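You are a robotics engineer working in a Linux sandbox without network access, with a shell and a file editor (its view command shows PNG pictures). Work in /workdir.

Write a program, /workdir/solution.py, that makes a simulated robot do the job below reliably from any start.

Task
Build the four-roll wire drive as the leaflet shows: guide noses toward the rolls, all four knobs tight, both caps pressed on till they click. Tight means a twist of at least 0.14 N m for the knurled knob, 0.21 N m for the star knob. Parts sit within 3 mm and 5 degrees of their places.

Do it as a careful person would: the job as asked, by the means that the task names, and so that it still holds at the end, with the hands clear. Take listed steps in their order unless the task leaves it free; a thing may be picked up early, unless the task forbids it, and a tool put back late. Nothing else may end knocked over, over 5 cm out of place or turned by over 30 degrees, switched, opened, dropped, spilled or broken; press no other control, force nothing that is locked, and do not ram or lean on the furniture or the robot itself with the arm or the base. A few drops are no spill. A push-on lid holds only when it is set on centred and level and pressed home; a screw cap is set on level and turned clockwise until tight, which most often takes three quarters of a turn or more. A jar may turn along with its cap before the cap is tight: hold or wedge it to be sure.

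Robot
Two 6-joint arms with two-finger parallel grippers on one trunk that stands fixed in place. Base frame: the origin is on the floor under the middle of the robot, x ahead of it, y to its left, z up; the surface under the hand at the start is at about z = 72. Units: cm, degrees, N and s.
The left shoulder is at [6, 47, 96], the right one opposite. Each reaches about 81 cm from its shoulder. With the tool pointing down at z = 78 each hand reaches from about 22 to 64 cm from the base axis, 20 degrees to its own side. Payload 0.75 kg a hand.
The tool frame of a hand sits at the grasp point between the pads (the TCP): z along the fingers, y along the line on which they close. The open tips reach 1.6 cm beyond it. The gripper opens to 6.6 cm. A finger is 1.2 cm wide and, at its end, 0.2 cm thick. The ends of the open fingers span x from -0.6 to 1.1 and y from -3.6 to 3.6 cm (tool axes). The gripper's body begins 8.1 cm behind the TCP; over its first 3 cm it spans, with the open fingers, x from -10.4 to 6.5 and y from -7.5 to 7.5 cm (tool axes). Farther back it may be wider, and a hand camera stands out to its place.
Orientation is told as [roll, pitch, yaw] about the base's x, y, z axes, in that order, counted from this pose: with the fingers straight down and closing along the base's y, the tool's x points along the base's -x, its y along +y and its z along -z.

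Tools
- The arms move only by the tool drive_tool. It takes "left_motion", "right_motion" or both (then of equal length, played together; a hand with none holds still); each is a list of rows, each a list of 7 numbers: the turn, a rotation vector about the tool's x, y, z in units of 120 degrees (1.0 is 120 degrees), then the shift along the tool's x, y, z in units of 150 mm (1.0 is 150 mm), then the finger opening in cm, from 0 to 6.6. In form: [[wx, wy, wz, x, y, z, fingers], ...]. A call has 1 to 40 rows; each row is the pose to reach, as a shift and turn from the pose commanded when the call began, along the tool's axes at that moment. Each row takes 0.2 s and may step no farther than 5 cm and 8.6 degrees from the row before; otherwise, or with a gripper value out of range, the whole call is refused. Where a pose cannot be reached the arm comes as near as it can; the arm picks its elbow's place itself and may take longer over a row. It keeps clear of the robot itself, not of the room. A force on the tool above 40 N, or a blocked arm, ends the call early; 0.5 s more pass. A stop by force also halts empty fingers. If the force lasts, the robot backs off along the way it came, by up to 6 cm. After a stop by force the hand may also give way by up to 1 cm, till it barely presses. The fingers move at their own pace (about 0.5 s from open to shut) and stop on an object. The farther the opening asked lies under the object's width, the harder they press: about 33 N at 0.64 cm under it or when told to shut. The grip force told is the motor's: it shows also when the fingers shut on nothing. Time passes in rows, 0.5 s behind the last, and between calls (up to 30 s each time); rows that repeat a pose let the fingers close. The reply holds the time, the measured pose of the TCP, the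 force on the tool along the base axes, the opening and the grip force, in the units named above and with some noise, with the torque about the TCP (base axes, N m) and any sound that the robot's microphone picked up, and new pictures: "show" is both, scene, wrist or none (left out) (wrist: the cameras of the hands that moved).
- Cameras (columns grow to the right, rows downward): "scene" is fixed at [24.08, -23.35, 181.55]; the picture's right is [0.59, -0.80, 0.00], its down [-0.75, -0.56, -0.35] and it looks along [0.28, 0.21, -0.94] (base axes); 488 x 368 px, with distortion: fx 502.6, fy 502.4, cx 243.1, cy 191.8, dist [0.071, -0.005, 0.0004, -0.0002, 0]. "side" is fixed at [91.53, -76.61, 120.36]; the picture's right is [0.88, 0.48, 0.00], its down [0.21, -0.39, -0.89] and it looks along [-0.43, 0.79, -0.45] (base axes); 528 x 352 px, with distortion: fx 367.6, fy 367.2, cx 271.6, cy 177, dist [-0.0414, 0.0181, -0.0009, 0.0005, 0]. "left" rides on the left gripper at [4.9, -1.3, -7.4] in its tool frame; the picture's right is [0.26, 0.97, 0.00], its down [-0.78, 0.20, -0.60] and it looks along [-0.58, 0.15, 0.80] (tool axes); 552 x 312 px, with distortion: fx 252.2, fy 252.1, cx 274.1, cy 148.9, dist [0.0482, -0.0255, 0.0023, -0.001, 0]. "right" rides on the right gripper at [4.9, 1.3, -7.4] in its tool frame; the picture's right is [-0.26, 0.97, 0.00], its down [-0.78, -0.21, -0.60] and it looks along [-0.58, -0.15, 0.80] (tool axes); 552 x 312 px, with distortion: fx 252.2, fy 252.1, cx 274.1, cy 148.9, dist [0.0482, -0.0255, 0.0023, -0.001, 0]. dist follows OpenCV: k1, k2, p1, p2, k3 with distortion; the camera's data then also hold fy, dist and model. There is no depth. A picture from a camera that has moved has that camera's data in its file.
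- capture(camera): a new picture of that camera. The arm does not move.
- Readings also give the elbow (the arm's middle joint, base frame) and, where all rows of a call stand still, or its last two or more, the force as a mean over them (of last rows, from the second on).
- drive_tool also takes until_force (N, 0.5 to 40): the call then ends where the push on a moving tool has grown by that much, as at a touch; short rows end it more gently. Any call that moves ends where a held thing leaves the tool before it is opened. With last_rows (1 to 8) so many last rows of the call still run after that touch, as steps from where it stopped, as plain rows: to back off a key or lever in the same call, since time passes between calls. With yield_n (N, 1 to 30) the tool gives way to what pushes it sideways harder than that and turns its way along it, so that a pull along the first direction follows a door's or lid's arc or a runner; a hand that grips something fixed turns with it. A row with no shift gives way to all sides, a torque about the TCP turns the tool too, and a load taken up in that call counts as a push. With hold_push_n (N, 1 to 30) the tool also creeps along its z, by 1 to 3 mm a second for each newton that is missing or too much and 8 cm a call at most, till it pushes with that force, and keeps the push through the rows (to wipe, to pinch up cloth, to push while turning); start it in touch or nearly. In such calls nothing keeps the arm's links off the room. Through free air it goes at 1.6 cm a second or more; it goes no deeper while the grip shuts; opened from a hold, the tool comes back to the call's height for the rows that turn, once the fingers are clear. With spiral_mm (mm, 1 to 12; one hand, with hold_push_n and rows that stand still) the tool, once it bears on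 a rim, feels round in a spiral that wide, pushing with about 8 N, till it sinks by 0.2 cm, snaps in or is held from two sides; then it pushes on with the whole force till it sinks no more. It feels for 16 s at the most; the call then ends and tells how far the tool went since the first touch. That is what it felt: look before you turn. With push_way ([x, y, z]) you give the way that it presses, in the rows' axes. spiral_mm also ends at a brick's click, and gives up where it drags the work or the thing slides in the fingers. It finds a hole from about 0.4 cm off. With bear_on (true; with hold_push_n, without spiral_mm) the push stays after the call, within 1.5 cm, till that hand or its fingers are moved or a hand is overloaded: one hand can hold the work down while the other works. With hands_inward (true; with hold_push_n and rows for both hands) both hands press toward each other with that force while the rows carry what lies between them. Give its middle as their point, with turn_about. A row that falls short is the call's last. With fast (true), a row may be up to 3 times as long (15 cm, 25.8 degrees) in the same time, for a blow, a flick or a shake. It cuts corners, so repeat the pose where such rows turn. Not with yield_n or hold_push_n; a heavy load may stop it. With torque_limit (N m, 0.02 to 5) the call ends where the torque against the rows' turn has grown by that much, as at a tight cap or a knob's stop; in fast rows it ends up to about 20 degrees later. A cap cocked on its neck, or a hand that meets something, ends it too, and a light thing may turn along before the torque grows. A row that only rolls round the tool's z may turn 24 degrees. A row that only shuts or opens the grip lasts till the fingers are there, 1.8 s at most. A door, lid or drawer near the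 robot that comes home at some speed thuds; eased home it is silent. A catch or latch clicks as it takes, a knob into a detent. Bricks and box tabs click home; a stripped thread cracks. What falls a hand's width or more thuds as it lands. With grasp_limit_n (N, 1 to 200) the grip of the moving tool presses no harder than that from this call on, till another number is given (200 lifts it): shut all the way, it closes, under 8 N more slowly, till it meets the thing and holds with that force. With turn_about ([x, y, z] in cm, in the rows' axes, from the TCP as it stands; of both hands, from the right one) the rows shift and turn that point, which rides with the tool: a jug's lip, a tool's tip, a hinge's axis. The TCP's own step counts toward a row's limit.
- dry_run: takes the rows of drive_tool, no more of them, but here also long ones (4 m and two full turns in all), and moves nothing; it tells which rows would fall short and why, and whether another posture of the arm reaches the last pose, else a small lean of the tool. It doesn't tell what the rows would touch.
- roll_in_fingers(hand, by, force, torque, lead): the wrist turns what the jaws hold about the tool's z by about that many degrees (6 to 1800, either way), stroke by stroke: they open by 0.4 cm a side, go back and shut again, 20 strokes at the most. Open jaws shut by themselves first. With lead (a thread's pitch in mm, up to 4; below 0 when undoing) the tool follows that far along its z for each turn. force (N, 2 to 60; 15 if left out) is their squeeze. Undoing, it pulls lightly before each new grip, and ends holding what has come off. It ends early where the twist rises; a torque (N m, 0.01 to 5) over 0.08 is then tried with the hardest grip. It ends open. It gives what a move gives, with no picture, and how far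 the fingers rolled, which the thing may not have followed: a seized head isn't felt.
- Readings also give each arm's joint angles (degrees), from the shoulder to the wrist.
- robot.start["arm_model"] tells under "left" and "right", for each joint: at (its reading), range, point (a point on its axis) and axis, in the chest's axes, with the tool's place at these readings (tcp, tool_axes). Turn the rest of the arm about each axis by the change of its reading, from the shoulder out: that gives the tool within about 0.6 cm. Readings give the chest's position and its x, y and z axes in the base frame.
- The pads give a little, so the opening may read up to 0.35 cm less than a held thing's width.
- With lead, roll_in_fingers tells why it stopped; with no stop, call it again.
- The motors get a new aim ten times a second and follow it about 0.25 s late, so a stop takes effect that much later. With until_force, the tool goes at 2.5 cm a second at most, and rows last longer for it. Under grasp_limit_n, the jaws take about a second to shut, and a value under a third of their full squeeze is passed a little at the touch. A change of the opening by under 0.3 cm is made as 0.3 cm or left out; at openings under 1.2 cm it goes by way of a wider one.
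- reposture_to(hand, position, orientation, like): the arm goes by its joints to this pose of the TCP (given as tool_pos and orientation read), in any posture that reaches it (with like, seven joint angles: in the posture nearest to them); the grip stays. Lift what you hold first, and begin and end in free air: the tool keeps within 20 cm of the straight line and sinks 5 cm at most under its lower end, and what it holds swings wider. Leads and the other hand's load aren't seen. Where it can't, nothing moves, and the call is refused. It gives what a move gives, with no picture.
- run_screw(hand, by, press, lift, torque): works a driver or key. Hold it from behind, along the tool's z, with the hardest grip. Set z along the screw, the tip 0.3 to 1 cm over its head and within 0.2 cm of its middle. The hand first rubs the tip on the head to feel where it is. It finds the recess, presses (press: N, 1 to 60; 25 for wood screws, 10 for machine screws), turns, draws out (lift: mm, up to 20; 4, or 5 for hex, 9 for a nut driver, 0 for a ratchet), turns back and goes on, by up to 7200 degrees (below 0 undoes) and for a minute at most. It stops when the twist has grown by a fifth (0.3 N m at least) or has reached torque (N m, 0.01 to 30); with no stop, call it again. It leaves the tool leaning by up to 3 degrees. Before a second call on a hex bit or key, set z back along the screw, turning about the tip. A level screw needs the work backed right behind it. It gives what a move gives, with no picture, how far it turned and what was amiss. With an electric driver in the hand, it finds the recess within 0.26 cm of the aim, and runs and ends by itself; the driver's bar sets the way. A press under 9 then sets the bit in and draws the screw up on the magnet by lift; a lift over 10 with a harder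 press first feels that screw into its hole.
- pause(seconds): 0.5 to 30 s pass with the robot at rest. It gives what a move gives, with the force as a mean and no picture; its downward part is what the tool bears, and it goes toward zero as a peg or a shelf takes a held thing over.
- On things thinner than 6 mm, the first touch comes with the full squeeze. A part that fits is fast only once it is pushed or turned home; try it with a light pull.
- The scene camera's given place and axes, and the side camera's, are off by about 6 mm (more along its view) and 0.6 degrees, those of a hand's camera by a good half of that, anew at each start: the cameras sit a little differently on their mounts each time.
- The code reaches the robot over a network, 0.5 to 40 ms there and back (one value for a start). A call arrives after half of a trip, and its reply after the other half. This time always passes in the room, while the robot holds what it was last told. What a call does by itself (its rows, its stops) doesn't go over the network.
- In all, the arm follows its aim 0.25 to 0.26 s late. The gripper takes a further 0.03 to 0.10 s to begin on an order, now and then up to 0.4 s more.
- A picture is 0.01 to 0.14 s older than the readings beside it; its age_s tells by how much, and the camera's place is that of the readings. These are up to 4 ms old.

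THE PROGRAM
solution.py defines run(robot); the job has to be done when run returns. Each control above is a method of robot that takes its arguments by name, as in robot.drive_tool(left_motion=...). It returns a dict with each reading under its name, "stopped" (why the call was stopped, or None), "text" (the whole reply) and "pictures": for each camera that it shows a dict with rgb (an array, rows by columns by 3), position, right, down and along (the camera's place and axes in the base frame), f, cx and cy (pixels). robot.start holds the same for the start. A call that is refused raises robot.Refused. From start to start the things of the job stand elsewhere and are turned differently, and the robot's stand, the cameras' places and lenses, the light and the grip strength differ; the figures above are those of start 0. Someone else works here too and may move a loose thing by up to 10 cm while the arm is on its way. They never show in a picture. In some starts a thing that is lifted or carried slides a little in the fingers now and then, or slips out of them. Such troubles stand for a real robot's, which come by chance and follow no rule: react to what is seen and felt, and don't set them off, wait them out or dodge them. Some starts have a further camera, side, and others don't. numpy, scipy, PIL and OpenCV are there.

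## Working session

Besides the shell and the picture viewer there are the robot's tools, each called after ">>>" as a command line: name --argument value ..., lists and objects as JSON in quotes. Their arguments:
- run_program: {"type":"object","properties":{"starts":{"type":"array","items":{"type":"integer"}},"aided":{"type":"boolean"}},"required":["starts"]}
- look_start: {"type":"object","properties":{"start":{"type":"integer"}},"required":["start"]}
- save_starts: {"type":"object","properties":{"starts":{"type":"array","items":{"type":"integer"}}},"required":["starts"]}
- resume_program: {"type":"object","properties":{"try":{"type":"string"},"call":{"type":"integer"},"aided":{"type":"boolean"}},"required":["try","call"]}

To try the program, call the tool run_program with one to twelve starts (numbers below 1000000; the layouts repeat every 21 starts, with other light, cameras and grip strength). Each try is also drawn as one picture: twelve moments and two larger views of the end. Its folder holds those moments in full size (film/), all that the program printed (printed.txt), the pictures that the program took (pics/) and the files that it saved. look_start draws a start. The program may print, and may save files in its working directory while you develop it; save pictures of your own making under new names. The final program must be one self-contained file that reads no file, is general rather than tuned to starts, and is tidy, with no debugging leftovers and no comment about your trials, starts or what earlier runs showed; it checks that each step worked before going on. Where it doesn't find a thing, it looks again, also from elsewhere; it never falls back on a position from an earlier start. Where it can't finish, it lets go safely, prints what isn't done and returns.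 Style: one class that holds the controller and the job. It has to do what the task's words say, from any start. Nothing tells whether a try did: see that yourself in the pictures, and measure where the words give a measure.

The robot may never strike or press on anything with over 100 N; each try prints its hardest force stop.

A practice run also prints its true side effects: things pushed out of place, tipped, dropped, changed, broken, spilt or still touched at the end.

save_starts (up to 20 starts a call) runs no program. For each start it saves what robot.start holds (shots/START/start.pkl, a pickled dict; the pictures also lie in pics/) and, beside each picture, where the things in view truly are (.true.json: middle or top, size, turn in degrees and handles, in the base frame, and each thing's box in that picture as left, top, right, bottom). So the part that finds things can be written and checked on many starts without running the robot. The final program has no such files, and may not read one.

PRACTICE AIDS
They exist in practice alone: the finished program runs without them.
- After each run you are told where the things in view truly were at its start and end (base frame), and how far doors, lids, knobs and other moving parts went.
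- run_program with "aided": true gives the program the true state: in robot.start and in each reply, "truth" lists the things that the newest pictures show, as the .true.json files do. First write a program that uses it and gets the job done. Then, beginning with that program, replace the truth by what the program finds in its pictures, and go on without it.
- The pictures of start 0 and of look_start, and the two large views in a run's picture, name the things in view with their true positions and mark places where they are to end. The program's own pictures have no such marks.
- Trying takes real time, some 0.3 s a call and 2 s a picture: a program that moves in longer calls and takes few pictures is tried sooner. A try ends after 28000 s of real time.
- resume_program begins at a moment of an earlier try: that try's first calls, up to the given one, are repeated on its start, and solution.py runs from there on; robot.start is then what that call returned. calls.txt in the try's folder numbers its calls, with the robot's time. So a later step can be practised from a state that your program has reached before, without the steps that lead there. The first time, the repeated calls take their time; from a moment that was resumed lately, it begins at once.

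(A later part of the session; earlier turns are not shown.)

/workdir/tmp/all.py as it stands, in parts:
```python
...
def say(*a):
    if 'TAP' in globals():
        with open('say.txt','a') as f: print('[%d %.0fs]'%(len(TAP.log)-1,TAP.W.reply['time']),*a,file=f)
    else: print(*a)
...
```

>>> run_program --starts '[5,6,13,14,15,16,17,18,19,20,1,4]' --aided true

```text
start 5: the program ran to its end; ended at 2561 s after 814 calls; force stops 0; side effects: none; picture: runs/027_start5/film.png
truly, at the start (base frame, cm): motor pinion middle [39.7, 0.8, 72.5], turned -80.0 degrees; inlet wire guide middle [53.4, 18.0, 73.3], turned -125.0 degrees; middle wire guide middle [52.4, 24.9, 73.3], turned -96.0 degrees; outlet wire guide middle [64.0, 27.6, 73.3], turned -108.0 degrees; drive gear middle [49.3, 11.6, 72.5], turned -76.0 degrees; drive roll middle [41.3, 10.2, 72.6], turned -79.0 degrees; pressure arm middle [46.0, -18.9, 73.5], turned -65.0 degrees; pressure roll middle [44.8, -31.9, 72.6], turned -73.0 degrees; drive gear middle [63.8, 11.9, 72.5], turned -109.0 degrees; drive roll middle [45.2, 20.2, 72.6], turned -84.0 degrees; pressure arm middle [57.6, -21.0, 73.5], turned -79.0 degrees; pressure roll middle [53.0, -27.2, 72.6], turned -104.0 degrees; knurled knob middle [59.6, 19.1, 72.7], turned -123.0 degrees; star knob middle [66.5, -25.3, 73.0], turned -92.0 degrees; axle cap middle [51.6, -39.9, 72.7], turned -92.0 degrees; knurled knob middle [69.2, 32.1, 72.7], turned -76.0 degrees
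truly, at the end (base frame, cm): motor pinion middle [50.2, -4.5, 78.0], turned -151.0 degrees; inlet wire guide middle [54.0, 2.8, 78.8], turned -90.0 degrees; middle wire guide middle [54.0, -4.5, 78.8], turned -90.0 degrees; outlet wire guide middle [54.0, -11.8, 78.8], turned -90.0 degrees; drive gear middle [51.9, -0.9, 78.0], turned -42.0 degrees; drive roll middle [51.9, -0.9, 79.1], turned 56.0 degrees; pressure arm middle [59.5, -8.1, 79.0], turned -91.0 degrees; pressure roll middle [56.0, -8.0, 79.1], turned 170.0 degrees; drive gear middle [51.9, -8.1, 78.0], turned 163.0 degrees; drive roll middle [51.9, -8.1, 79.1], turned -168.0 degrees; pressure arm middle [59.5, -0.9, 79.0], turned -91.0 degrees; pressure roll middle [56.0, -0.8, 79.1], turned 0.0 degrees; knurled knob middle [52.0, -8.1, 80.5], turned 143.0 degrees; star knob middle [62.8, -8.1, 79.5], turned -126.0 degrees; axle cap middle [56.0, -0.8, 80.5], turned -161.0 degrees; knurled knob middle [52.0, -0.9, 80.5], turned -107.0 degrees
knurled knob: it is not where it was seen
The wire drive is built.
== mark 814 end t 2561.2

start 6: the program ran to its end; ended at 3014 s after 1032 calls; force stops 0; side effects: none; picture: runs/027_start6/film.png
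truly, at the start (base frame, cm): motor pinion middle [40.6, 14.3, 72.5], turned -81.0 degrees; inlet wire guide middle [61.1, 31.4, 73.3], turned -97.0 degrees; middle wire guide middle [48.7, 30.3, 73.3], turned -87.0 degrees; outlet wire guide middle [68.1, 31.0, 73.3], turned -78.0 degrees; drive gear middle [55.5, 15.8, 72.5], turned -89.0 degrees; drive roll middle [48.1, 16.1, 72.6], turned -108.0 degrees; pressure arm middle [37.2, -9.7, 73.5], turned -59.0 degrees; pressure roll middle [39.2, -18.9, 72.6], turned -102.0 degrees; drive gear middle [52.8, 9.1, 72.5], turned -105.0 degrees; drive roll middle [56.6, 22.4, 72.6], turned -73.0 degrees; pressure arm middle [53.4, -24.3, 73.5], turned -106.0 degrees; pressure roll middle [43.6, -26.6, 72.6], turned -119.0 degrees; knurled knob middle [62.1, 24.7, 72.7], turned -99.0 degrees; star knob middle [65.5, -29.6, 73.0], turned -72.0 degrees; axle cap middle [40.1, -34.5, 72.7], turned -119.0 degrees; knurled knob middle [56.9, 37.0, 72.7], turned -58.0 degrees
truly, at the end (base frame, cm): motor pinion middle [50.2, -4.5, 78.0], turned 26.0 degrees; inlet wire guide middle [54.0, 2.9, 78.8], turned -90.0 degrees; middle wire guide middle [54.0, -4.5, 78.8], turned -90.0 degrees; outlet wire guide middle [54.0, -11.9, 78.8], turned -90.0 degrees; drive gear middle [52.0, -0.9, 78.0], turned -90.0 degrees; drive roll middle [52.0, -0.9, 79.1], turned -54.0 degrees; pressure arm middle [59.5, -0.9, 79.0], turned -91.0 degrees; pressure roll middle [56.1, -8.0, 79.1], turned 111.0 degrees; drive gear middle [52.0, -8.0, 78.0], turned -86.0 degrees; drive roll middle [52.0, -8.1, 79.1], turned -76.0 degrees; pressure arm middle [59.5, -8.0, 79.0], turned -90.0 degrees; pressure roll middle [56.0, -0.8, 79.1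], turned 118.0 degrees; knurled knob middle [52.0, -0.9, 80.5], turned -124.0 degrees; star knob middle [62.8, -0.9, 79.5], turned -117.0 degrees; axle cap middle [56.0, -8.0, 80.5], turned 158.0 degrees; knurled knob middle [52.0, -8.1, 80.5], turned -27.0 degrees
pressure arm: it slipped out of the fingers
star knob: it did not go onto its place
The wire drive is built.
== mark 1032 end t 3014.4

start 13: the program ran to its end; ended at 2543 s after 812 calls; force stops 0; side effects: none; picture: runs/027_start13/film.png
truly, at the start (base frame, cm): motor pinion middle [36.5, 9.4, 72.5], turned -120.0 degrees; inlet wire guide middle [57.3, 18.7, 73.3], turned -120.0 degrees; middle wire guide middle [69.1, 26.6, 73.3], turned -83.0 degrees; outlet wire guide middle [54.5, 33.0, 73.3], turned -70.0 degrees; drive gear middle [53.1, 10.0, 72.5], turned -87.0 degrees; drive roll middle [45.5, 12.0, 72.6], turned -74.0 degrees; pressure arm middle [50.1, -26.0, 73.5], turned -81.0 degrees; pressure roll middle [39.1, -24.3, 72.6], turned -101.0 degrees; drive gear middle [62.7, 11.4, 72.5], turned -87.0 degrees; drive roll middle [45.9, 23.1, 72.6], turned -57.0 degrees; pressure arm middle [58.1, -20.1, 73.5], turned -98.0 degrees; pressure roll middle [43.2, -15.0, 72.6], turned -74.0 degrees; knurled knob middle [62.0, 20.7, 72.7], turned -96.0 degrees; star knob middle [63.0, -29.3, 73.0], turned -88.0 degrees; axle cap middle [62.9, -36.9, 72.7], turned -72.0 degrees; knurled knob middle [65.1, 37.6, 72.7], turned -109.0 degrees
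truly, at the end (base frame, cm): motor pinion middle [50.2, -4.5, 78.0], turned -149.0 degrees; inlet wire guide middle [54.0, 2.9, 78.8], turned -90.0 degrees; middle wire guide middle [54.0, -4.5, 78.8], turned -90.0 degrees; outlet wire guide middle [54.0, -11.8, 78.8], turned -90.0 degrees; drive gear middle [52.0, -8.1, 78.0], turned -57.0 degrees; drive roll middle [51.9, -0.9, 79.1], turned 38.0 degrees; pressure arm middle [59.5, -8.1, 79.0], turned -90.0 degrees; pressure roll middle [56.0, -0.9, 79.1], turned -8.0 degrees; drive gear middle [51.9, -0.9, 78.0], turned -112.0 degrees; drive roll middle [52.0, -8.1, 79.1], turned 77.0 degrees; pressure arm middle [59.5, -0.9, 79.0], turned -90.0 degrees; pressure roll middle [56.0, -8.1, 79.1], turned -87.0 degrees; knurled knob middle [52.0, -0.9, 80.5], turned -121.0 degrees; star knob middle [62.8, -8.1, 79.5], turned -69.0 degrees; axle cap middle [56.1, -8.1, 80.5], turned -46.0 degrees; knurled knob middle [52.0, -8.1, 80.5], turned -95.0 degrees
pressure arm: it is not where it was seen
The wire drive is built.
== mark 812 end t 2543.4

start 14: the program ran to its end; ended at 2609 s after 820 calls; force stops 0; side effects: none; picture: runs/027_start14/film.png
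truly, at the start (base frame, cm): motor pinion middle [39.1, 2.4, 72.5], turned -117.0 degrees; inlet wire guide middle [64.1, 29.2, 73.3], turned -101.0 degrees; middle wire guide middle [57.6, 29.5, 73.3], turned -109.0 degrees; outlet wire guide middle [73.4, 29.3, 73.3], turned -82.0 degrees; drive gear middle [47.3, 12.1, 72.5], turned -113.0 degrees; drive roll middle [45.2, 23.4, 72.6], turned -87.0 degrees; pressure arm middle [40.9, -13.2, 73.5], turned -115.0 degrees; pressure roll middle [44.5, -31.0, 72.6], turned -76.0 degrees; drive gear middle [63.7, 14.7, 72.5], turned -75.0 degrees; drive roll middle [55.9, 20.0, 72.6], turned -87.0 degrees; pressure arm middle [64.2, -17.3, 73.5], turned -90.0 degrees; pressure roll middle [53.5, -29.4, 72.6], turned -111.0 degrees; knurled knob middle [54.9, 12.1, 72.7], turned -86.0 degrees; star knob middle [71.5, -28.0, 73.0], turned -88.0 degrees; axle cap middle [45.3, -22.4, 72.7], turned -82.0 degrees; knurled knob middle [60.1, 25.2, 72.7], turned -82.0 degrees
truly, at the end (base frame, cm): motor pinion middle [50.2, -4.5, 78.0], turned -146.0 degrees; inlet wire guide middle [54.0, 2.8, 78.8], turned -90.0 degrees; middle wire guide middle [54.0, -4.5, 78.8], turned -90.0 degrees; outlet wire guide middle [54.0, -11.9, 78.8], turned -91.0 degrees; drive gear middle [52.0, -8.1, 78.0], turned -92.0 degrees; drive roll middle [52.0, -0.9, 79.1], turned -180.0 degrees; pressure arm middle [59.5, -8.1, 79.0], turned -89.0 degrees; pressure roll middle [56.1, -8.2, 79.1], turned 2.0 degrees; drive gear middle [52.0, -0.9, 78.0], turned -150.0 degrees; drive roll middle [52.0, -8.1, 79.1], turned -17.0 degrees; pressure arm middle [59.5, -0.9, 79.0], turned -90.0 degrees; pressure roll middle [56.0, -1.0,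 79.1], turned -14.0 degrees; knurled knob middle [52.0, -8.1, 80.5], turned -49.0 degrees; star knob middle [62.8, -8.1, 79.5], turned -95.0 degrees; axle cap middle [56.0, -8.2, 80.5], turned 13.0 degrees; knurled knob middle [52.0, -0.9, 80.5], turned -112.0 degrees
The wire drive is built.
== mark 820 end t 2608.7

start 15: the program ran to its end; ended at 2661 s after 880 calls; force stops 0; side effects: none; picture: runs/027_start15/film.png
truly, at the start (base frame, cm): motor pinion middle [42.8, 14.2, 72.5], turned -55.0 degrees; inlet wire guide middle [41.6, 33.7, 73.3], turned -96.0 degrees; middle wire guide middle [49.1, 32.8, 73.3], turned -80.0 degrees; outlet wire guide middle [54.6, 42.5, 73.3], turned -95.0 degrees; drive gear middle [54.0, 19.2, 72.5], turned -79.0 degrees; drive roll middle [41.8, 26.4, 72.6], turned -68.0 degrees; pressure arm middle [48.9, -9.5, 73.5], turned -64.0 degrees; pressure roll middle [39.6, -17.5, 72.6], turned -93.0 degrees; drive gear middle [61.8, 20.1, 72.5], turned -101.0 degrees; drive roll middle [55.0, 31.1, 72.6], turned -104.0 degrees; pressure arm middle [67.8, -11.6, 73.5], turned -85.0 degrees; pressure roll middle [51.0, -19.8, 72.6], turned -92.0 degrees; knurled knob middle [62.5, 31.9, 72.7], turned -93.0 degrees; star knob middle [65.5, -18.4, 73.0], turned -76.0 degrees; axle cap middle [44.4, -22.6, 72.7], turned -70.0 degrees; knurled knob middle [49.1, 48.1, 72.7], turned -116.0 degrees
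truly, at the end (base frame, cm): motor pinion middle [50.2, 5.5, 78.0], turned -28.0 degrees; inlet wire guide middle [54.0, 12.8, 78.8], turned -90.0 degrees; middle wire guide middle [54.0, 5.5, 78.8], turned -90.0 degrees; outlet wire guide middle [54.0, -1.8, 78.8], turned -90.0 degrees; drive gear middle [52.0, 9.1, 78.0], turned -78.0 degrees; drive roll middle [51.9, 1.9, 79.1], turned -4.0 degrees; pressure arm middle [59.5, 1.9, 79.0], turned -91.0 degrees; pressure roll middle [56.0, 1.9, 79.1], turned -36.0 degrees; drive gear middle [52.0, 1.9, 78.0], turned -136.0 degrees; drive roll middle [52.0, 9.1, 79.1], turned -162.0 degrees; pressure arm middle [59.5, 9.1, 79.0], turned -90.0 degrees; pressure roll middle [56.0, 9.1, 79.1], turned -5.0 degrees; knurled knob middle [52.0, 1.9, 80.5], turned -121.0 degrees; star knob middle [62.8, 1.9, 79.5], turned -136.0 degrees; axle cap middle [56.0, 1.9, 80.5], turned 48.0 degrees; knurled knob middle [52.0, 9.1, 80.5], turned -153.0 degrees
pressure arm: it slipped out of the fingers
pressure arm: it slipped out of the fingers
pressure roll: it slipped out of the fingers
The wire drive is built.
== mark 880 end t 2660.6

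start 16: the program ran to its end; ended at 2547 s after 848 calls; force stops 0; side effects: none; picture: runs/027_start16/film.png
truly, at the start (base frame, cm): motor pinion middle [38.9, 7.0, 72.5], turned -121.0 degrees; inlet wire guide middle [40.1, 23.2, 73.3], turned -124.0 degrees; middle wire guide middle [53.0, 23.6, 73.3], turned -90.0 degrees; outlet wire guide middle [63.8, 26.2, 73.3], turned -122.0 degrees; drive gear middle [53.7, 15.8, 72.5], turned -97.0 degrees; drive roll middle [47.4, 9.2, 72.6], turned -72.0 degrees; pressure arm middle [47.4, -18.8, 73.5], turned -99.0 degrees; pressure roll middle [48.4, -28.0, 72.6], turned -117.0 degrees; drive gear middle [62.2, 14.9, 72.5], turned -87.0 degrees; drive roll middle [47.4, 16.1, 72.6], turned -101.0 degrees; pressure arm middle [60.8, -19.7, 73.5], turned -96.0 degrees; pressure roll middle [56.3, -29.1, 72.6], turned -103.0 degrees; knurled knob middle [65.9, 21.2, 72.7], turned -74.0 degrees; star knob middle [62.3, -28.3, 73.0], turned -103.0 degrees; axle cap middle [42.0, -36.2, 72.7], turned -60.0 degrees; knurled knob middle [48.4, 35.0, 72.7], turned -108.0 degrees
truly, at the end (base frame, cm): motor pinion middle [50.2, -4.5, 78.0], turned -150.0 degrees; inlet wire guide middle [54.0, 2.9, 78.8], turned -90.0 degrees; middle wire guide middle [54.0, -4.5, 78.8], turned 90.0 degrees; outlet wire guide middle [54.0, -11.9, 78.8], turned -90.0 degrees; drive gear middle [52.0, -8.1, 78.0], turned -86.0 degrees; drive roll middle [52.0, -8.1, 79.1], turned -27.0 degrees; pressure arm middle [59.5, -8.1, 79.0], turned -90.0 degrees; pressure roll middle [56.1, -0.8, 79.1], turned -24.0 degrees; drive gear middle [51.9, -0.9, 78.0], turned -180.0 degrees; drive roll middle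 [52.0, -0.9, 79.1], turned 132.0 degrees; pressure arm middle [59.5, -0.9, 79.0], turned -91.0 degrees; pressure roll middle [56.1, -8.1, 79.1], turned -30.0 degrees; knurled knob middle [52.0, -8.1, 80.5], turned -128.0 degrees; star knob middle [62.8, -0.9, 79.5], turned -55.0 degrees; axle cap middle [56.0, -8.1, 80.5], turned 60.0 degrees; knurled knob middle [52.0, -0.9, 80.5], turned 126.0 degrees
The wire drive is built.
== mark 848 end t 2546.8

start 17: the program ran to its end; ended at 2634 s after 857 calls; force stops 0; side effects: none; picture: runs/027_start17/film.png
truly, at the start (base frame, cm): motor pinion middle [44.1, 13.0, 72.5], turned -87.0 degrees; inlet wire guide middle [46.4, 18.8, 73.3], turned -88.0 degrees; middle wire guide middle [45.1, 27.4, 73.3], turned -98.0 degrees; outlet wire guide middle [61.3, 28.4, 73.3], turned -66.0 degrees; drive gear middle [43.2, 1.1, 72.5], turned -111.0 degrees; drive roll middle [41.7, 19.5, 72.6], turned -86.0 degrees; pressure arm middle [49.1, -19.8, 73.5], turned -120.0 degrees; pressure roll middle [38.9, -22.3, 72.6], turned -115.0 degrees; drive gear middle [57.0, 12.1, 72.5], turned -88.0 degrees; drive roll middle [55.3, 19.0, 72.6], turned -93.0 degrees; pressure arm middle [60.1, -18.4, 73.5], turned -87.0 degrees; pressure roll middle [56.0, -27.8, 72.6], turned -119.0 degrees; knurled knob middle [63.1, 18.8, 72.7], turned -123.0 degrees; star knob middle [64.4, -24.2, 73.0], turned -91.0 degrees; axle cap middle [47.0, -28.9, 72.7], turned -86.0 degrees; knurled knob middle [51.7, 35.1, 72.7], turned -60.0 degrees
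truly, at the end (base frame, cm): motor pinion middle [50.2, -4.5, 78.0], turned 30.0 degrees; inlet wire guide middle [54.0, 2.9, 78.8], turned -89.0 degrees; middle wire guide middle [54.0, -4.5, 78.8], turned -90.0 degrees; outlet wire guide middle [54.0, -11.9, 78.8], turned -89.0 degrees; drive gear middle [52.0, -0.9, 78.0], turned 148.0 degrees; drive roll middle [52.0, -8.1, 79.1], turned 33.0 degrees; pressure arm middle [59.5, -8.1, 79.0], turned -90.0 degrees; pressure roll middle [56.1, -0.9, 79.1], turned 119.0 degrees; drive gear middle [52.0, -8.1, 78.0], turned -110.0 degrees; drive roll middle [51.9, -0.9, 79.1], turned -145.0 degrees; pressure arm middle [59.5, -0.9, 79.0], turned -90.0 degrees; pressure roll middle [56.0, -8.1, 79.1], turned 119.0 degrees; knurled knob middle [52.0, -0.9, 80.5], turned -139.0 degrees; star knob middle [62.8, -8.1, 79.5], turned -130.0 degrees; axle cap middle [56.0, -8.1, 80.5], turned -154.0 degrees; knurled knob middle [52.0, -8.1, 80.5], turned 159.0 degrees
middle guide: it is not seen between the fingers
The wire drive is built.
== mark 857 end t 2633.5

start 18: the program ran to its end; ended at 2453 s after 797 calls; force stops 0; side effects: none; picture: runs/027_start18/film.png
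truly, at the start (base frame, cm): motor pinion middle [34.8, 2.4, 72.5], turned -94.0 degrees; inlet wire guide middle [37.6, 19.4, 73.3], turned -85.0 degrees; middle wire guide middle [51.4, 22.5, 73.3], turned -78.0 degrees; outlet wire guide middle [55.8, 22.3, 73.3], turned -124.0 degrees; drive gear middle [53.3, 14.9, 72.5], turned -82.0 degrees; drive roll middle [40.7, 11.4, 72.6], turned -108.0 degrees; pressure arm middle [36.7, -13.5, 73.5], turned -110.0 degrees; pressure roll middle [48.5, -28.7, 72.6], turned -92.0 degrees; drive gear middle [60.7, 13.4, 72.5], turned -89.0 degrees; drive roll middle [47.1, 9.2, 72.6], turned -96.0 degrees; pressure arm middle [62.1, -20.4, 73.5], turned -91.0 degrees; pressure roll middle [55.4, -29.0, 72.6], turned -82.0 degrees; knurled knob middle [61.6, 25.3, 72.7], turned -87.0 degrees; star knob middle [71.1, -19.3, 73.0], turned -117.0 degrees; axle cap middle [44.7, -35.2, 72.7], turned -119.0 degrees; knurled knob middle [57.3, 32.2, 72.7], turned -73.0 degrees
truly, at the end (base frame, cm): motor pinion middle [50.2, -4.5, 78.0], turned -150.0 degrees; inlet wire guide middle [54.0, 2.8, 78.8], turned -90.0 degrees; middle wire guide middle [54.0, -4.5, 78.8], turned 90.0 degrees; outlet wire guide middle [54.0, -11.8, 78.8], turned -90.0 degrees; drive gear middle [52.0, -8.1, 78.0], turned -86.0 degrees; drive roll middle [52.0, -0.9, 79.1], turned 17.0 degrees; pressure arm middle [59.5, -8.1, 79.0], turned -90.0 degrees; pressure roll middle [56.0, -8.1, 79.1], turned -17.0 degrees; drive gear middle [52.0, -0.9, 78.0], turned -154.0 degrees; drive roll middle [51.9, -8.1, 79.1], turned 0.0 degrees; pressure arm middle [59.5, -0.9, 79.0], turned -89.0 degrees; pressure roll middle [56.0, -1.0, 79.1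], turned 13.0 degrees; knurled knob middle [52.0, -0.9, 80.5], turned -109.0 degrees; star knob middle [62.8, -8.1, 79.5], turned -159.0 degrees; axle cap middle [56.0, -8.1, 80.5], turned 155.0 degrees; knurled knob middle [52.0, -8.1, 80.5], turned 162.0 degrees
The wire drive is built.
== mark 797 end t 2452.7

start 19: the program ran to its end; ended at 2641 s after 816 calls; force stops 0; side effects: none; picture: runs/027_start19/film.png
truly, at the start (base frame, cm): motor pinion middle [42.2, 9.0, 72.5], turned -81.0 degrees; inlet wire guide middle [44.1, 19.9, 73.3], turned -107.0 degrees; middle wire guide middle [59.1, 32.2, 73.3], turned -112.0 degrees; outlet wire guide middle [68.5, 17.8, 73.3], turned -73.0 degrees; drive gear middle [50.9, 14.1, 72.5], turned -104.0 degrees; drive roll middle [35.3, 7.9, 72.6], turned -125.0 degrees; pressure arm middle [44.6, -19.0, 73.5], turned -81.0 degrees; pressure roll middle [40.1, -26.0, 72.6], turned -64.0 degrees; drive gear middle [62.1, 12.3, 72.5], turned -85.0 degrees; drive roll middle [56.7, 21.7, 72.6], turned -88.0 degrees; pressure arm middle [59.2, -20.4, 73.5], turned -82.0 degrees; pressure roll middle [48.8, -27.6, 72.6], turned -99.0 degrees; knurled knob middle [63.9, 18.2, 72.7], turned -72.0 degrees; star knob middle [54.9, -26.6, 73.0], turned -90.0 degrees; axle cap middle [47.3, -36.7, 72.7], turned -108.0 degrees; knurled knob middle [62.3, 25.3, 72.7], turned -97.0 degrees
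truly, at the end (base frame, cm): motor pinion middle [50.2, -4.5, 78.0], turned -149.0 degrees; inlet wire guide middle [54.0, 2.9, 78.8], turned -90.0 degrees; middle wire guide middle [54.0, -4.5, 78.8], turned 90.0 degrees; outlet wire guide middle [54.0, -11.8, 78.8], turned -90.0 degrees; drive gear middle [52.0, -8.1, 78.0], turned -99.0 degrees; drive roll middle [51.9, -0.9, 79.1], turned -91.0 degrees; pressure arm middle [59.5, -8.1, 79.0], turned -90.0 degrees; pressure roll middle [56.0, -8.1, 79.1], turned 5.0 degrees; drive gear middle [52.0, -0.9, 78.0], turned -133.0 degrees; drive roll middle [52.0, -8.1, 79.1], turned 166.0 degrees; pressure arm middle [59.5, -0.9, 79.0], turned -89.0 degrees; pressure roll middle [56.0, -1.0, 79.1], turned 1.0 degrees; knurled knob middle [52.0, -8.1, 80.5], turned -133.0 degrees; star knob middle [62.8, -0.9, 79.5], turned 174.0 degrees; axle cap middle [56.0, -1.0, 80.5], turned 25.0 degrees; knurled knob middle [52.0, -0.9, 80.5], turned -116.0 degrees
outlet guide: the grip has the wrong width
The wire drive is built.
== mark 816 end t 2641.1

start 20: the program ran to its end; ended at 2695 s after 953 calls; force stops 0; side effects: none; picture: runs/027_start20/film.png
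truly, at the start (base frame, cm): motor pinion middle [34.1, 4.6, 72.5], turned -86.0 degrees; inlet wire guide middle [43.8, 25.4, 73.3], turned -78.0 degrees; middle wire guide middle [51.3, 28.3, 73.3], turned -53.0 degrees; outlet wire guide middle [54.5, 19.3, 73.3], turned -57.0 degrees; drive gear middle [43.8, 9.2, 72.5], turned -93.0 degrees; drive roll middle [36.1, 10.6, 72.6], turned -82.0 degrees; pressure arm middle [49.4, -18.9, 73.5], turned -94.0 degrees; pressure roll middle [36.7, -24.0, 72.6], turned -65.0 degrees; drive gear middle [55.5, 11.1, 72.5], turned -126.0 degrees; drive roll middle [47.5, 18.4, 72.6], turned -56.0 degrees; pressure arm middle [69.3, -19.8, 73.5], turned -84.0 degrees; pressure roll middle [53.3, -28.6, 72.6], turned -63.0 degrees; knurled knob middle [59.3, 21.6, 72.7], turned -71.0 degrees; star knob middle [68.7, -29.8, 73.0], turned -64.0 degrees; axle cap middle [59.0, -28.2, 72.7], turned -125.0 degrees; knurled knob middle [55.4, 32.7, 72.7], turned -103.0 degrees
truly, at the end (base frame, cm): motor pinion middle [50.2, -4.5, 78.0], turned -150.0 degrees; inlet wire guide middle [54.0, 2.9, 78.8], turned -91.0 degrees; middle wire guide middle [54.0, -4.5, 78.8], turned -90.0 degrees; outlet wire guide middle [54.0, -11.9, 78.8], turned -91.0 degrees; drive gear middle [51.9, -0.9, 78.0], turned -59.0 degrees; drive roll middle [51.9, -0.9, 79.1], turned -89.0 degrees; pressure arm middle [59.5, -0.9, 79.0], turned -89.0 degrees; pressure roll middle [56.1, -8.1, 79.1], turned 163.0 degrees; drive gear middle [52.0, -8.1, 78.0], turned -120.0 degrees; drive roll middle [52.0, -8.1, 79.1], turned -69.0 degrees; pressure arm middle [59.5, -8.1, 79.0], turned -89.0 degrees; pressure roll middle [56.0, -0.9, 79.1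], turned -169.0 degrees; knurled knob middle [52.0, -0.9, 80.5], turned -81.0 degrees; star knob middle [62.8, -0.9, 79.5], turned -107.0 degrees; axle cap middle [56.0, -8.1, 80.5], turned -101.0 degrees; knurled knob middle [52.0, -8.1, 80.5], turned 149.0 degrees
The wire drive is built.
== mark 953 end t 2695.3

start 1: the program ran to its end; ended at 2878 s after 940 calls; force stops 0; side effects: none; picture: runs/027_start1/film.png
truly, at the start (base frame, cm): motor pinion middle [41.4, 8.5, 72.5], turned -122.0 degrees; inlet wire guide middle [47.3, 25.6, 73.3], turned -117.0 degrees; middle wire guide middle [60.6, 30.2, 73.3], turned -117.0 degrees; outlet wire guide middle [66.7, 23.1, 73.3], turned -84.0 degrees; drive gear middle [49.9, 10.0, 72.5], turned -122.0 degrees; drive roll middle [43.2, 18.1, 72.6], turned -63.0 degrees; pressure arm middle [47.0, -19.7, 73.5], turned -68.0 degrees; pressure roll middle [35.5, -19.2, 72.6], turned -80.0 degrees; drive gear middle [62.7, 13.2, 72.5], turned -70.0 degrees; drive roll middle [54.3, 19.3, 72.6], turned -70.0 degrees; pressure arm middle [64.7, -21.9, 73.5], turned -74.0 degrees; pressure roll middle [44.2, -29.6, 72.6], turned -91.0 degrees; knurled knob middle [62.6, 21.3, 72.7], turned -111.0 degrees; star knob middle [55.2, -23.8, 73.0], turned -91.0 degrees; axle cap middle [58.3, -38.9, 72.7], turned -80.0 degrees; knurled knob middle [46.9, 32.0, 72.7], turned -106.0 degrees
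truly, at the end (base frame, cm): motor pinion middle [50.3, -4.5, 78.0], turned -149.0 degrees; inlet wire guide middle [54.0, 2.9, 78.8], turned -90.0 degrees; middle wire guide middle [54.0, -4.5, 78.8], turned 89.0 degrees; outlet wire guide middle [54.0, -11.9, 78.8], turned -90.0 degrees; drive gear middle [52.0, -8.1, 78.0], turned -100.0 degrees; drive roll middle [51.9, -0.9, 79.1], turned 10.0 degrees; pressure arm middle [59.5, -8.1, 79.0], turned -89.0 degrees; pressure roll middle [56.0, -8.1, 79.1], turned 142.0 degrees; drive gear middle [52.0, -0.9, 78.0], turned -99.0 degrees; drive roll middle [52.0, -8.1, 79.1], turned -52.0 degrees; pressure arm middle [59.5, -0.9, 79.0], turned -91.0 degrees; pressure roll middle [56.1, -0.8, 79.1], turned 168.0 degrees; knurled knob middle [52.0, -0.9, 80.5], turned -119.0 degrees; star knob middle [62.8, -0.9, 79.5], turned 174.0 degrees; axle cap middle [56.0, -0.8, 80.5], turned -139.0 degrees; knurled knob middle [52.0, -8.1, 80.5], turned 116.0 degrees
outlet guide: it slipped out of the fingers
outlet guide: it slipped out of the fingers
drive gear: it is not seen between the fingers
knurled knob: it is not seen between the fingers
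knurled knob: it is not where it was seen
The wire drive is built.
== mark 940 end t 2877.9

start 4: the program ran to its end; ended at 2681 s after 862 calls; force stops 0; side effects: none; picture: runs/027_start4/film.png
truly, at the start (base frame, cm): motor pinion middle [38.4, 8.1, 72.5], turned -73.0 degrees; inlet wire guide middle [59.8, 20.9, 73.3], turned -107.0 degrees; middle wire guide middle [48.9, 26.1, 73.3], turned -74.0 degrees; outlet wire guide middle [48.8, 19.8, 73.3], turned -119.0 degrees; drive gear middle [50.4, 13.7, 72.5], turned -109.0 degrees; drive roll middle [42.6, 15.5, 72.6], turned -58.0 degrees; pressure arm middle [43.6, -17.2, 73.5], turned -93.0 degrees; pressure roll middle [44.4, -28.5, 72.6], turned -97.0 degrees; drive gear middle [63.8, 14.0, 72.5], turned -90.0 degrees; drive roll middle [42.8, 21.9, 72.6], turned -90.0 degrees; pressure arm middle [55.0, -22.6, 73.5], turned -84.0 degrees; pressure roll middle [52.1, -30.1, 72.6], turned -101.0 degrees; knurled knob middle [66.3, 20.6, 72.7], turned -80.0 degrees; star knob middle [65.5, -24.9, 73.0], turned -88.0 degrees; axle cap middle [48.0, -38.8, 72.7], turned -99.0 degrees; knurled knob middle [62.1, 28.1, 72.7], turned -98.0 degrees
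truly, at the end (base frame, cm): motor pinion middle [50.2, -4.5, 78.0], turned -151.0 degrees; inlet wire guide middle [54.0, 2.9, 78.8], turned -90.0 degrees; middle wire guide middle [54.0, -4.5, 78.8], turned -90.0 degrees; outlet wire guide middle [54.0, -11.9, 78.8], turned -90.0 degrees; drive gear middle [52.0, -8.1, 78.0], turned -107.0 degrees; drive roll middle [52.0, -0.9, 79.1], turned -136.0 degrees; pressure arm middle [59.5, -8.1, 79.0], turned -89.0 degrees; pressure roll middle [56.0, -8.2, 79.1], turned -30.0 degrees; drive gear middle [52.0, -0.9, 78.0], turned -164.0 degrees; drive roll middle [52.0, -8.1, 79.1], turned -144.0 degrees; pressure arm middle [59.5, -0.9, 79.0], turned -91.0 degrees; pressure roll middle [56.0, -0.8, 79.1], turned -9.0 degrees; knurled knob middle [52.0, -8.1, 80.5], turned -140.0 degrees; star knob middle [62.8, -8.1, 79.5], turned -87.0 degrees; axle cap middle [56.0, -0.8, 80.5], turned 34.0 degrees; knurled knob middle [52.0, -0.9, 80.5], turned -125.0 degrees
drive gear: it slipped out of the fingers
pressure arm: it is not seen between the fingers
pressure arm: it is not where it was seen
The wire drive is built.
== mark 862 end t 2680.9
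```

```bash
cd /workdir; cp -r src old/src_027; cat chk.py; python chk.py 027; for d in runs/027_*; do echo "$d clicks $(grep -c HEARD $d/say.txt): $(grep HEARD $d/say.txt | sed 's/.*HEARD//' | sort | uniq -c | tr '\n' ' ' | cut -c1-250)"; done
```

```text
import sys,glob,os
from dev import *
# chk.py run-prefix : end state against the goal, from the logged truth
for d in sorted(glob.glob(f'runs/{sys.argv[1]}_*'),key=lambda s:int(s.split('start')[1])):
    run=os.path.basename(d);L=loadlog(run);tr=[e[2]['truth'] for e in L if e[2].get('truth')][-1];y0=5.5 if restore(run).plate[1,3]>0 else -4.5;bad=[]
    for t in tr:
        k=KIND[t['name']];T=truepose(t);e=min((np.array(s)+(54,y0,77.46)-T[:3,3] for n,s in STEPS if n==k),key=np.linalg.norm);a=wrap(yaw_of(T),KINDS[k].period)/DEG if KINDS[k].period>2 else 0
        if (np.abs(e).max()>.2 or abs(a)>3 or t['tilt']>2) and T[2,3]>75: bad.append(f"{k} {e} yaw {a:.0f} tilt {t['tilt']}")
        elif T[2,3]<75: bad.append(k[:3]+('' if t['tilt']<3 else ' tilt %d'%t['tilt']))
    print(run,len(tr),'; '.join(bad))
027_start1 16 
027_start4 16 
027_start5 16 
027_start6 16 
027_start13 16 
027_start14 16 
027_start15 16 
027_start16 16 
027_start17 16 
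027_start18 16 
027_start19 16 
027_start20 16 
runs/027_start1 clicks 3:       2  ['heard: snap']       1  ['heard: thud'] 
runs/027_start13 clicks 2:       2  ['heard: snap'] 
runs/027_start14 clicks 2:       2  ['heard: snap'] 
runs/027_start15 clicks 4:       2  ['heard: snap']       2  ['heard: thud'] 
runs/027_start16 clicks 2:       2  ['heard: snap'] 
runs/027_start17 clicks 2:       2  ['heard: snap'] 
runs/027_start18 clicks 2:       2  ['heard: snap'] 
runs/027_start19 clicks 2:       2  ['heard: snap'] 
runs/027_start20 clicks 2:       2  ['heard: snap'] 
runs/027_start4 clicks 2:       2  ['heard: snap'] 
runs/027_start5 clicks 2:       2  ['heard: snap'] 
runs/027_start6 clicks 2:       2  ['heard: snap'] 
```

View /workdir/runs/027_start6/film.png

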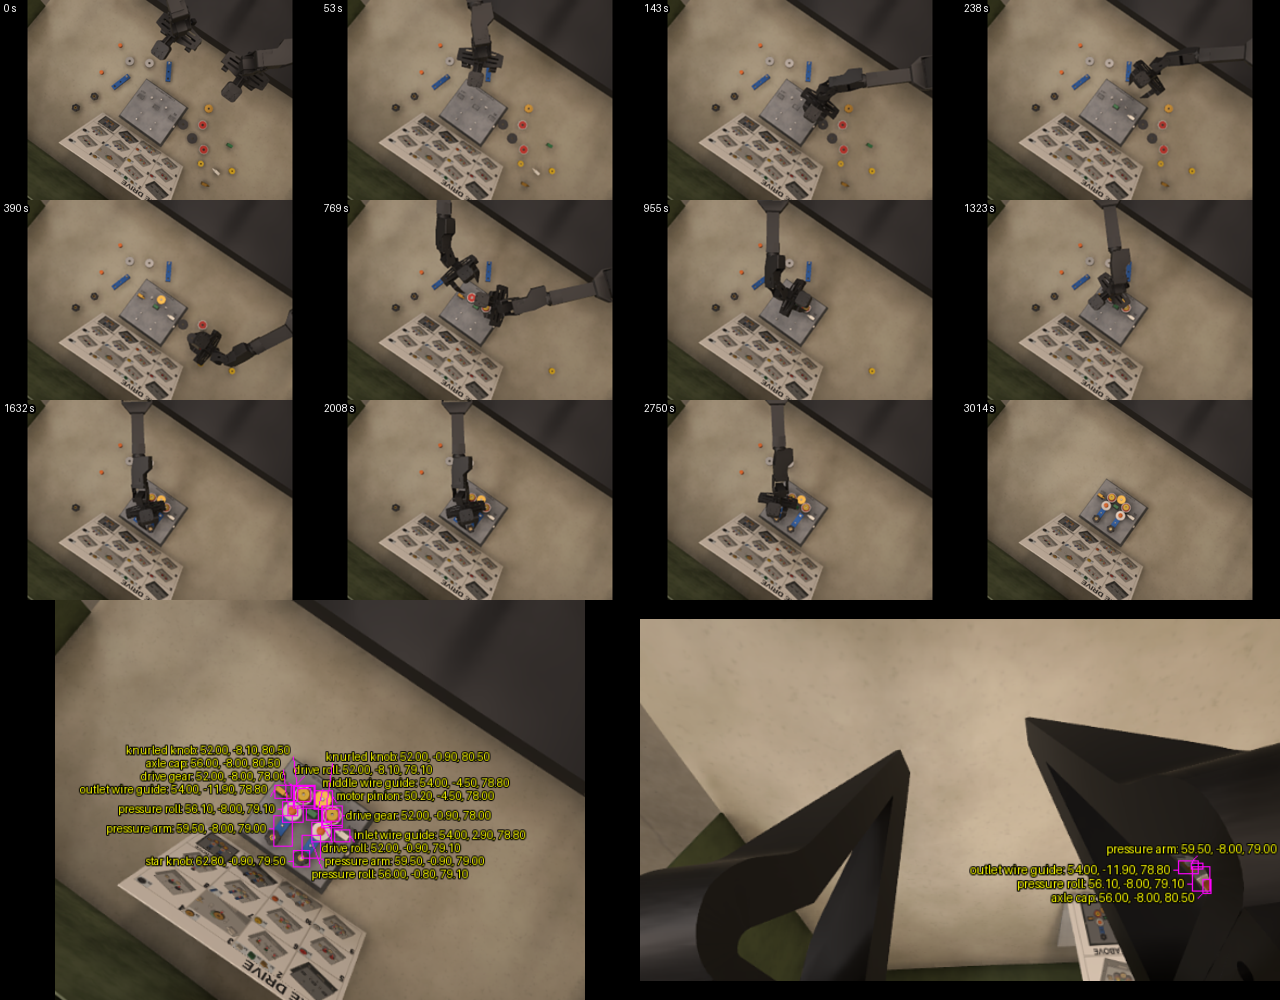

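```bash
cd /workdir && cat > t85.py <<'E'
import sys,re,glob
for f in sorted(glob.glob(f'runs/{sys.argv[1]}_*/say.txt'),key=lambda s:int(s.split('start')[1].split('/')[0])):
    out=[];n=0;tw=[];rounds=0;prev=''
    for l in open(f):
        if ' strokes ' in l: n=0;tw=[];rounds=0;half=float(l.split()[-1])
        if ' stroke ' in l: n+=1;turns=re.search(r'turns (\S+)',l)[1]
        if ' nip ' in l:
            if ' nip ' not in prev: rounds+=1;tw=[]
            tw.append(re.search(r'twist (\S+) idle (\S+)',l).groups())
        if 'DONE knurl' in l or 'DONE star' in l: out.append(f"{l.split()[3][0]} h{half:.0f} n{n} t{turns} r{rounds} [{','.join(t[0][1:] for t in tw[-3:])}] i{tw[-1][1]}")
        prev=l
    print(f.split('/')[1][4:],' | '.join(out))
E
python t85.py 027; grep -h -B3 -A0 SETBACK runs/027_*/say.txt | cut -c1-140 | grep -v "^--" | grep -v hover | head -90
```

```text
start1 k h54 n20 t5.86 r1 [.22,.21,.35] i0.10 | k h55 n20 t5.89 r1 [.22,.23,.30] i0.07 | s h16 n68 t5.98 r1 [0.01,.28,.41] i0.10 | s h40 n27 t5.87 r1 [.12,.43,.19] i0.10
start4 k h55 n20 t5.91 r1 [0.17,.27,.25] i0.10 | k h55 n20 t5.89 r1 [0.28,.18,.34] i0.06 | s h16 n68 t6.04 r1 [.29,.29,.59] i0.09 | s h42 n27 t5.96 r2 [.04,.31,.46] i0.15
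start5 k h54 n20 t5.91 r1 [0.37,.32,.34] i0.08 | k h55 n20 t5.89 r1 [0.25,.30,.31] i0.05 | s h16 n69 t6.20 r1 [.19,.42,.23] i0.08 | s h38 n28 t5.90 r1 [.24,.26,.41] i0.12
start6 k h52 n20 t5.63 r1 [0.33,.36,.36] i0.08 | k h55 n19 t5.83 r1 [.20,.23,.29] i0.05 | s h10 n111 t6.23 r2 [0.11,.24,.40] i0.07 | s h34 n34 t6.06 r3 [0.28,.44,.50] i0.09
start13 k h55 n19 t5.81 r1 [.17,.19,.33] i0.09 | k h55 n20 t5.86 r1 [.13,.26,.23] i0.06 | s h18 n59 t5.91 r1 [.21,.21,.55] i0.09 | s h42 n26 t5.93 r1 [.22,.33,.41] i0.11
start14 k h55 n20 t5.89 r1 [.18,.26,.24] i0.10 | k h55 n20 t5.86 r1 [0.32,.31,.39] i0.05 | s h16 n72 t6.39 r1 [.31,.24,.49] i0.08 | s h42 n26 t5.93 r1 [.16,.25,.38] i0.12
start15 k h55 n20 t5.90 r1 [0.15,.27,.35] i0.05 | k h55 n20 t5.90 r1 [0.23,.29,.27] i0.07 | s h42 n25 t5.82 r1 [0.23,.22,.52] i0.11 | s h14 n73 t5.70 r1 [.26,.31,.55] i0.07
start16 k h54 n20 t5.85 r1 [.16,.25,.32] i0.09 | k h55 n20 t5.88 r1 [.18,.24,.26] i0.04 | s h14 n76 t5.90 r2 [.20,.31,.37] i0.09 | s h38 n28 t5.91 r1 [.27,.21,.41] i0.10
start17 k h54 n20 t5.93 r1 [0.31,.22,.42] i0.09 | k h55 n20 t5.92 r1 [.17,.17,.42] i0.06 | s h14 n75 t5.84 r1 [.22,.23,.50] i0.09 | s h38 n28 t5.88 r1 [.22,.35,.28] i0.11
start18 k h55 n19 t5.83 r1 [.18,.19,.29] i0.10 | k h55 n19 t5.79 r1 [.02,.35,.37] i0.05 | s h18 n60 t5.98 r1 [.18,.37,.28] i0.09 | s h42 n26 t6.01 r1 [.22,.27,.27] i0.11
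start19 k h55 n20 t5.83 r1 [.16,.27,.34] i0.10 | k h55 n19 t5.79 r1 [0.06,.26,.38] i0.05 | s h22 n48 t5.88 r1 [.26,.22,.41] i0.10 | s h42 n25 t5.80 r1 [.22,.33,.32] i0.10
start20 k h55 n20 t5.89 r1 [.20,.25,.27] i0.10 | k h55 n20 t5.89 r1 [.24,.21,.28] i0.05 | s h16 n69 t6.16 r4 [.32,.29,.35] i0.09 | s h42 n28 t6.00 r3 [.22,.39,.48] i0.13
[97 274s] width 1.1 33.0 [-0.16 -0.26 -0.21]
[97 274s] seat merit 0.99
[98 274s] STOPPED stopped in row 9 (right hand): the held thing left the tool; the commanded pose is now the measured one []
[98 276s] SETBACK outlet it slipped out of the fingers
[142 414s] seat merit 0.99
[143 414s] HEARD ['heard: thud']
[143 414s] STOPPED stopped in row 15 (right hand): the held thing left the tool; the commanded pose is now the measured one []
[143 418s] SETBACK outlet it slipped out of the fingers
[206 604s] first 0.99 70 0.61 [-0.06  0.03  0.21  0.00  0.00  0.22]
[206 604s] plan gear left   0.41 0.41
[207 607s] second 0.42 104 [ 0.06 -0.07 -0.10  0.00  0.00 -7.82]
[207 607s] SETBACK gear it is not seen between the fingers
[428 1286s] first 0.85 64 0.71 [-1.03  0.52 -0.07  0.00  0.00  0.53]
[428 1286s] plan knurl left   0.91 0.91
[429 1290s] second 0.42 128 [ 0.01 -0.03  0.05  0.00  0.00 -4.59]
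[429 1290s] SETBACK knurl it is not seen between the fingers
[432 1297s] first 0.24 64 0.0 [-0.55  2.09  0.46  0.00  0.00  0.27]
[432 1297s] SETBACK knurl it is not where it was seen
[408 1286s] risen [('knurled', [52.0, -8.1, 80.5], -95.0, 0)]
[408 1286s] DONE knurl 1286.5
[409 1290s] first 0.23 95 0.0 [   7.69    2.66    0.66    0.00    0.00 -172.10]
[409 1290s] SETBACK arm it is not where it was seen
[360 1120s] width 0.88 24.9 [-0.06  0.06 -0.09]
[360 1120s] seat merit 1.00
[361 1120s] STOPPED stopped in row 6 (right hand): the held thing left the tool; the commanded pose is now the measured one []
[361 1122s] SETBACK arm it slipped out of the fingers
[415 1252s] seat merit 0.71
[416 1252s] HEARD ['heard: thud']
[416 1252s] STOPPED stopped in row 10 (right hand): the held thing left the tool; the commanded pose is now the measured one []
[416 1254s] SETBACK arm it slipped out of the fingers
[793 2435s] seat merit 1.00
[794 2435s] HEARD ['heard: thud']
[794 2435s] STOPPED stopped in row 20 (right hand): the held thing left the tool; the commanded pose is now the measured one []
[794 2440s] SETBACK press it slipped out of the fingers
[55 166s] first 0.95 40 0.56 [ 0.04  0.10 -0.01  0.00  0.00  0.83]
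[55 166s] plan middle right   0.97 0.97
[56 168s] second 0.33 88 [ 0.07 -0.05  0.01  0.00  0.00 -0.06]
[56 168s] SETBACK middle it is not seen between the fingers
[88 257s] down miss [ 0.05 -0.00  0.11]
[89 259s] width 2.31 32.9 [0.21 0.02 0.24]
[90 260s] SETBACK outlet the grip has the wrong width
[204 532s] width 4.14 32.8 [-0.11  0.32 -0.09]
[204 532s] seat merit 1.00
[206 538s] STOPPED stopped in row 1 (left hand): the held thing left the tool; the commanded pose is now the measured one []
[206 539s] SETBACK gear it slipped out of the fingers
[422 1321s] first 0.93 94 0.97 [ 0.09 -0.38 -0.02  0.00  0.00  0.20]
[422 1321s] plan arm right   0.78 0.78
[423 1326s] second 0.05 191 [-0.02 -0.01  0.04  0.00  0.00  0.04]
[423 1326s] SETBACK arm it is not seen between the fingers
[426 1333s] first 0.37 82 0.01 [  3.35   3.48  -0.08   0.00   0.00 -21.39]
[426 1333s] SETBACK arm it is not where it was seen
[245 642s] confirm False 0.72 169 [-0.04 -0.01  0.02  0.00  0.00 -7.54] [('drive r', [52.0, -8.1, 79.1], -180.0, 0)]
[245 642s] DONE drive 642.4
[247 653s] first 0.21 64 0.0 [-0.88  2.62  0.20  0.00  0.00  2.09]
[247 653s] SETBACK knurl it is not where it was seen
[450 1406s] width 0.87 33.2 [-0.41 -0.09 -0.15]
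[450 1406s] seat merit 0.98
[451 1406s] STOPPED stopped in row 6 (right hand): the held thing left the tool; the commanded pose is now the measured one []
[451 1408s] SETBACK arm it slipped out of the fingers
[784 2292s] plate right 0.69 27 [-0.03  0.01 -0.04 -0.75 -0.35  0.24]
[784 2292s] hold 0.37 190 [ 0.17  0.05  0.04 -3.18  0.36 -0.43] [ 1.33 -0.01  2.71]
[784 2292s] wide 0.56 141 [-0.25  0.02 -0.01 -0.00  9.42 -1.66]
[784 2292s] SETBACK star it did not go onto its place
```

```bash
cd /workdir; awk '/ strokes /{n++} n==4' runs/027_start18/say.txt | grep -E "stroke|nip|opened|risen" | tail -28 | cut -c1-150
```

```text
[678 2178s] stroke True turns 4.90 twist 0.11 [-6.5, -6.4, 1.2] 3.1 [('star kn', [62.8, -8.1, 79.6], -133.0, 0)]
[680 2189s] stroke True turns 5.13 twist 0.08 [-2.9, -3.7, -0.6] 3.14 [('star kn', [62.8, -8.1, 79.6], 143.0, 0)]
[682 2201s] stroke True turns 5.37 twist 0.15 [-3.0, -4.1, -0.4] 3.1 [('star kn', [62.8, -8.1, 79.6], 60.0, 0)]
[684 2212s] stroke True turns 5.60 twist 0.09 [-5.5, -5.6, 1.0] 3.04 [('star kn', [62.8, -8.1, 79.5], -23.0, 0)]
[686 2224s] stroke True turns 5.83 twist 0.12 [-6.0, -5.8, 1.1] 3.07 [('star kn', [62.8, -8.1, 79.5], -109.0, 0)]
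[688 2238s] stroke False turns 6.01 twist -0.32 [0.5, 1.3, 1.9] 3.04 [('star kn', [62.8, -8.1, 79.5], -151.0, 0)]
[690 2242s]  nip 14.6 15.0 twist -0.27 idle 0.11 [('star kn', [62.8, -8.1, 79.5], -150.0, 0)]
[691 2243s]  nip 13.1 13.7 twist 0.10 idle 0.11 [('star kn', [62.8, -8.1, 79.5], -150.0, 0)]
[692 2244s]  nip 11.6 12.4 twist 0.18 idle 0.11 [('star kn', [62.8, -8.1, 79.5], -150.0, 0)]
[693 2245s]  nip 10.1 11.0 twist 0.20 idle 0.11 [('star kn', [62.8, -8.1, 79.5], -150.0, 0)]
[694 2246s]  nip 8.6 9.3 twist 0.34 idle 0.11 [('star kn', [62.8, -8.1, 79.5], -151.0, 0)]
[695 2247s]  nip 7.1 8.0 twist 0.13 idle 0.11 [('star kn', [62.8, -8.1, 79.5], -151.0, 0)]
[696 2248s]  nip 5.6 6.7 twist 0.32 idle 0.11 [('star kn', [62.8, -8.1, 79.5], -152.0, 0)]
[697 2249s]  nip 4.1 4.8 twist 0.25 idle 0.11 [('star kn', [62.8, -8.1, 79.5], -153.0, 0)]
[698 2250s]  nip 2.6 3.7 twist 0.16 idle 0.11 [('star kn', [62.8, -8.1, 79.5], -154.0, 0)]
[699 2251s]  nip 1.1 2.1 twist 0.23 idle 0.11 [('star kn', [62.8, -8.1, 79.5], -156.0, 0)]
[700 2252s]  nip -0.4 0.8 twist 0.31 idle 0.11 [('star kn', [62.8, -8.1, 79.5], -157.0, 0)]
[701 2253s]  nip -1.9 -1.0 twist 0.14 idle 0.11 [('star kn', [62.8, -8.1, 79.5], -158.0, 0)]
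[702 2254s]  nip -3.4 -2.3 twist 0.28 idle 0.11 [('star kn', [62.8, -8.1, 79.5], -158.0, 0)]
[703 2254s]  nip -4.9 -4.3 twist 0.31 idle 0.11 [('star kn', [62.8, -8.1, 79.5], -158.0, 0)]
[704 2255s]  nip -6.4 -5.6 twist 0.26 idle 0.11 [('star kn', [62.8, -8.1, 79.5], -158.0, 0)]
[705 2256s]  nip -7.9 -7.0 twist 0.27 idle 0.11 [('star kn', [62.8, -8.1, 79.5], -158.0, 0)]
[706 2257s]  nip -9.4 -8.7 twist 0.28 idle 0.11 [('star kn', [62.8, -8.1, 79.5], -158.0, 0)]
[707 2258s]  nip -10.9 -9.9 twist 0.22 idle 0.11 [('star kn', [62.8, -8.1, 79.5], -158.0, 0)]
[708 2259s]  nip -12.4 -11.5 twist 0.27 idle 0.11 [('star kn', [62.8, -8.1, 79.5], -159.0, 0)]
[709 2260s]  nip -13.9 -13.1 twist 0.27 idle 0.11 [('star kn', [62.8, -8.1, 79.5], -159.0, 0)]
[710 2261s] opened [('star kn', [62.8, -8.1, 79.5], -159.0, 0)]
[712 2264s] risen [('star kn', [62.8, -8.1, 79.5], -159.0, 0)]
```

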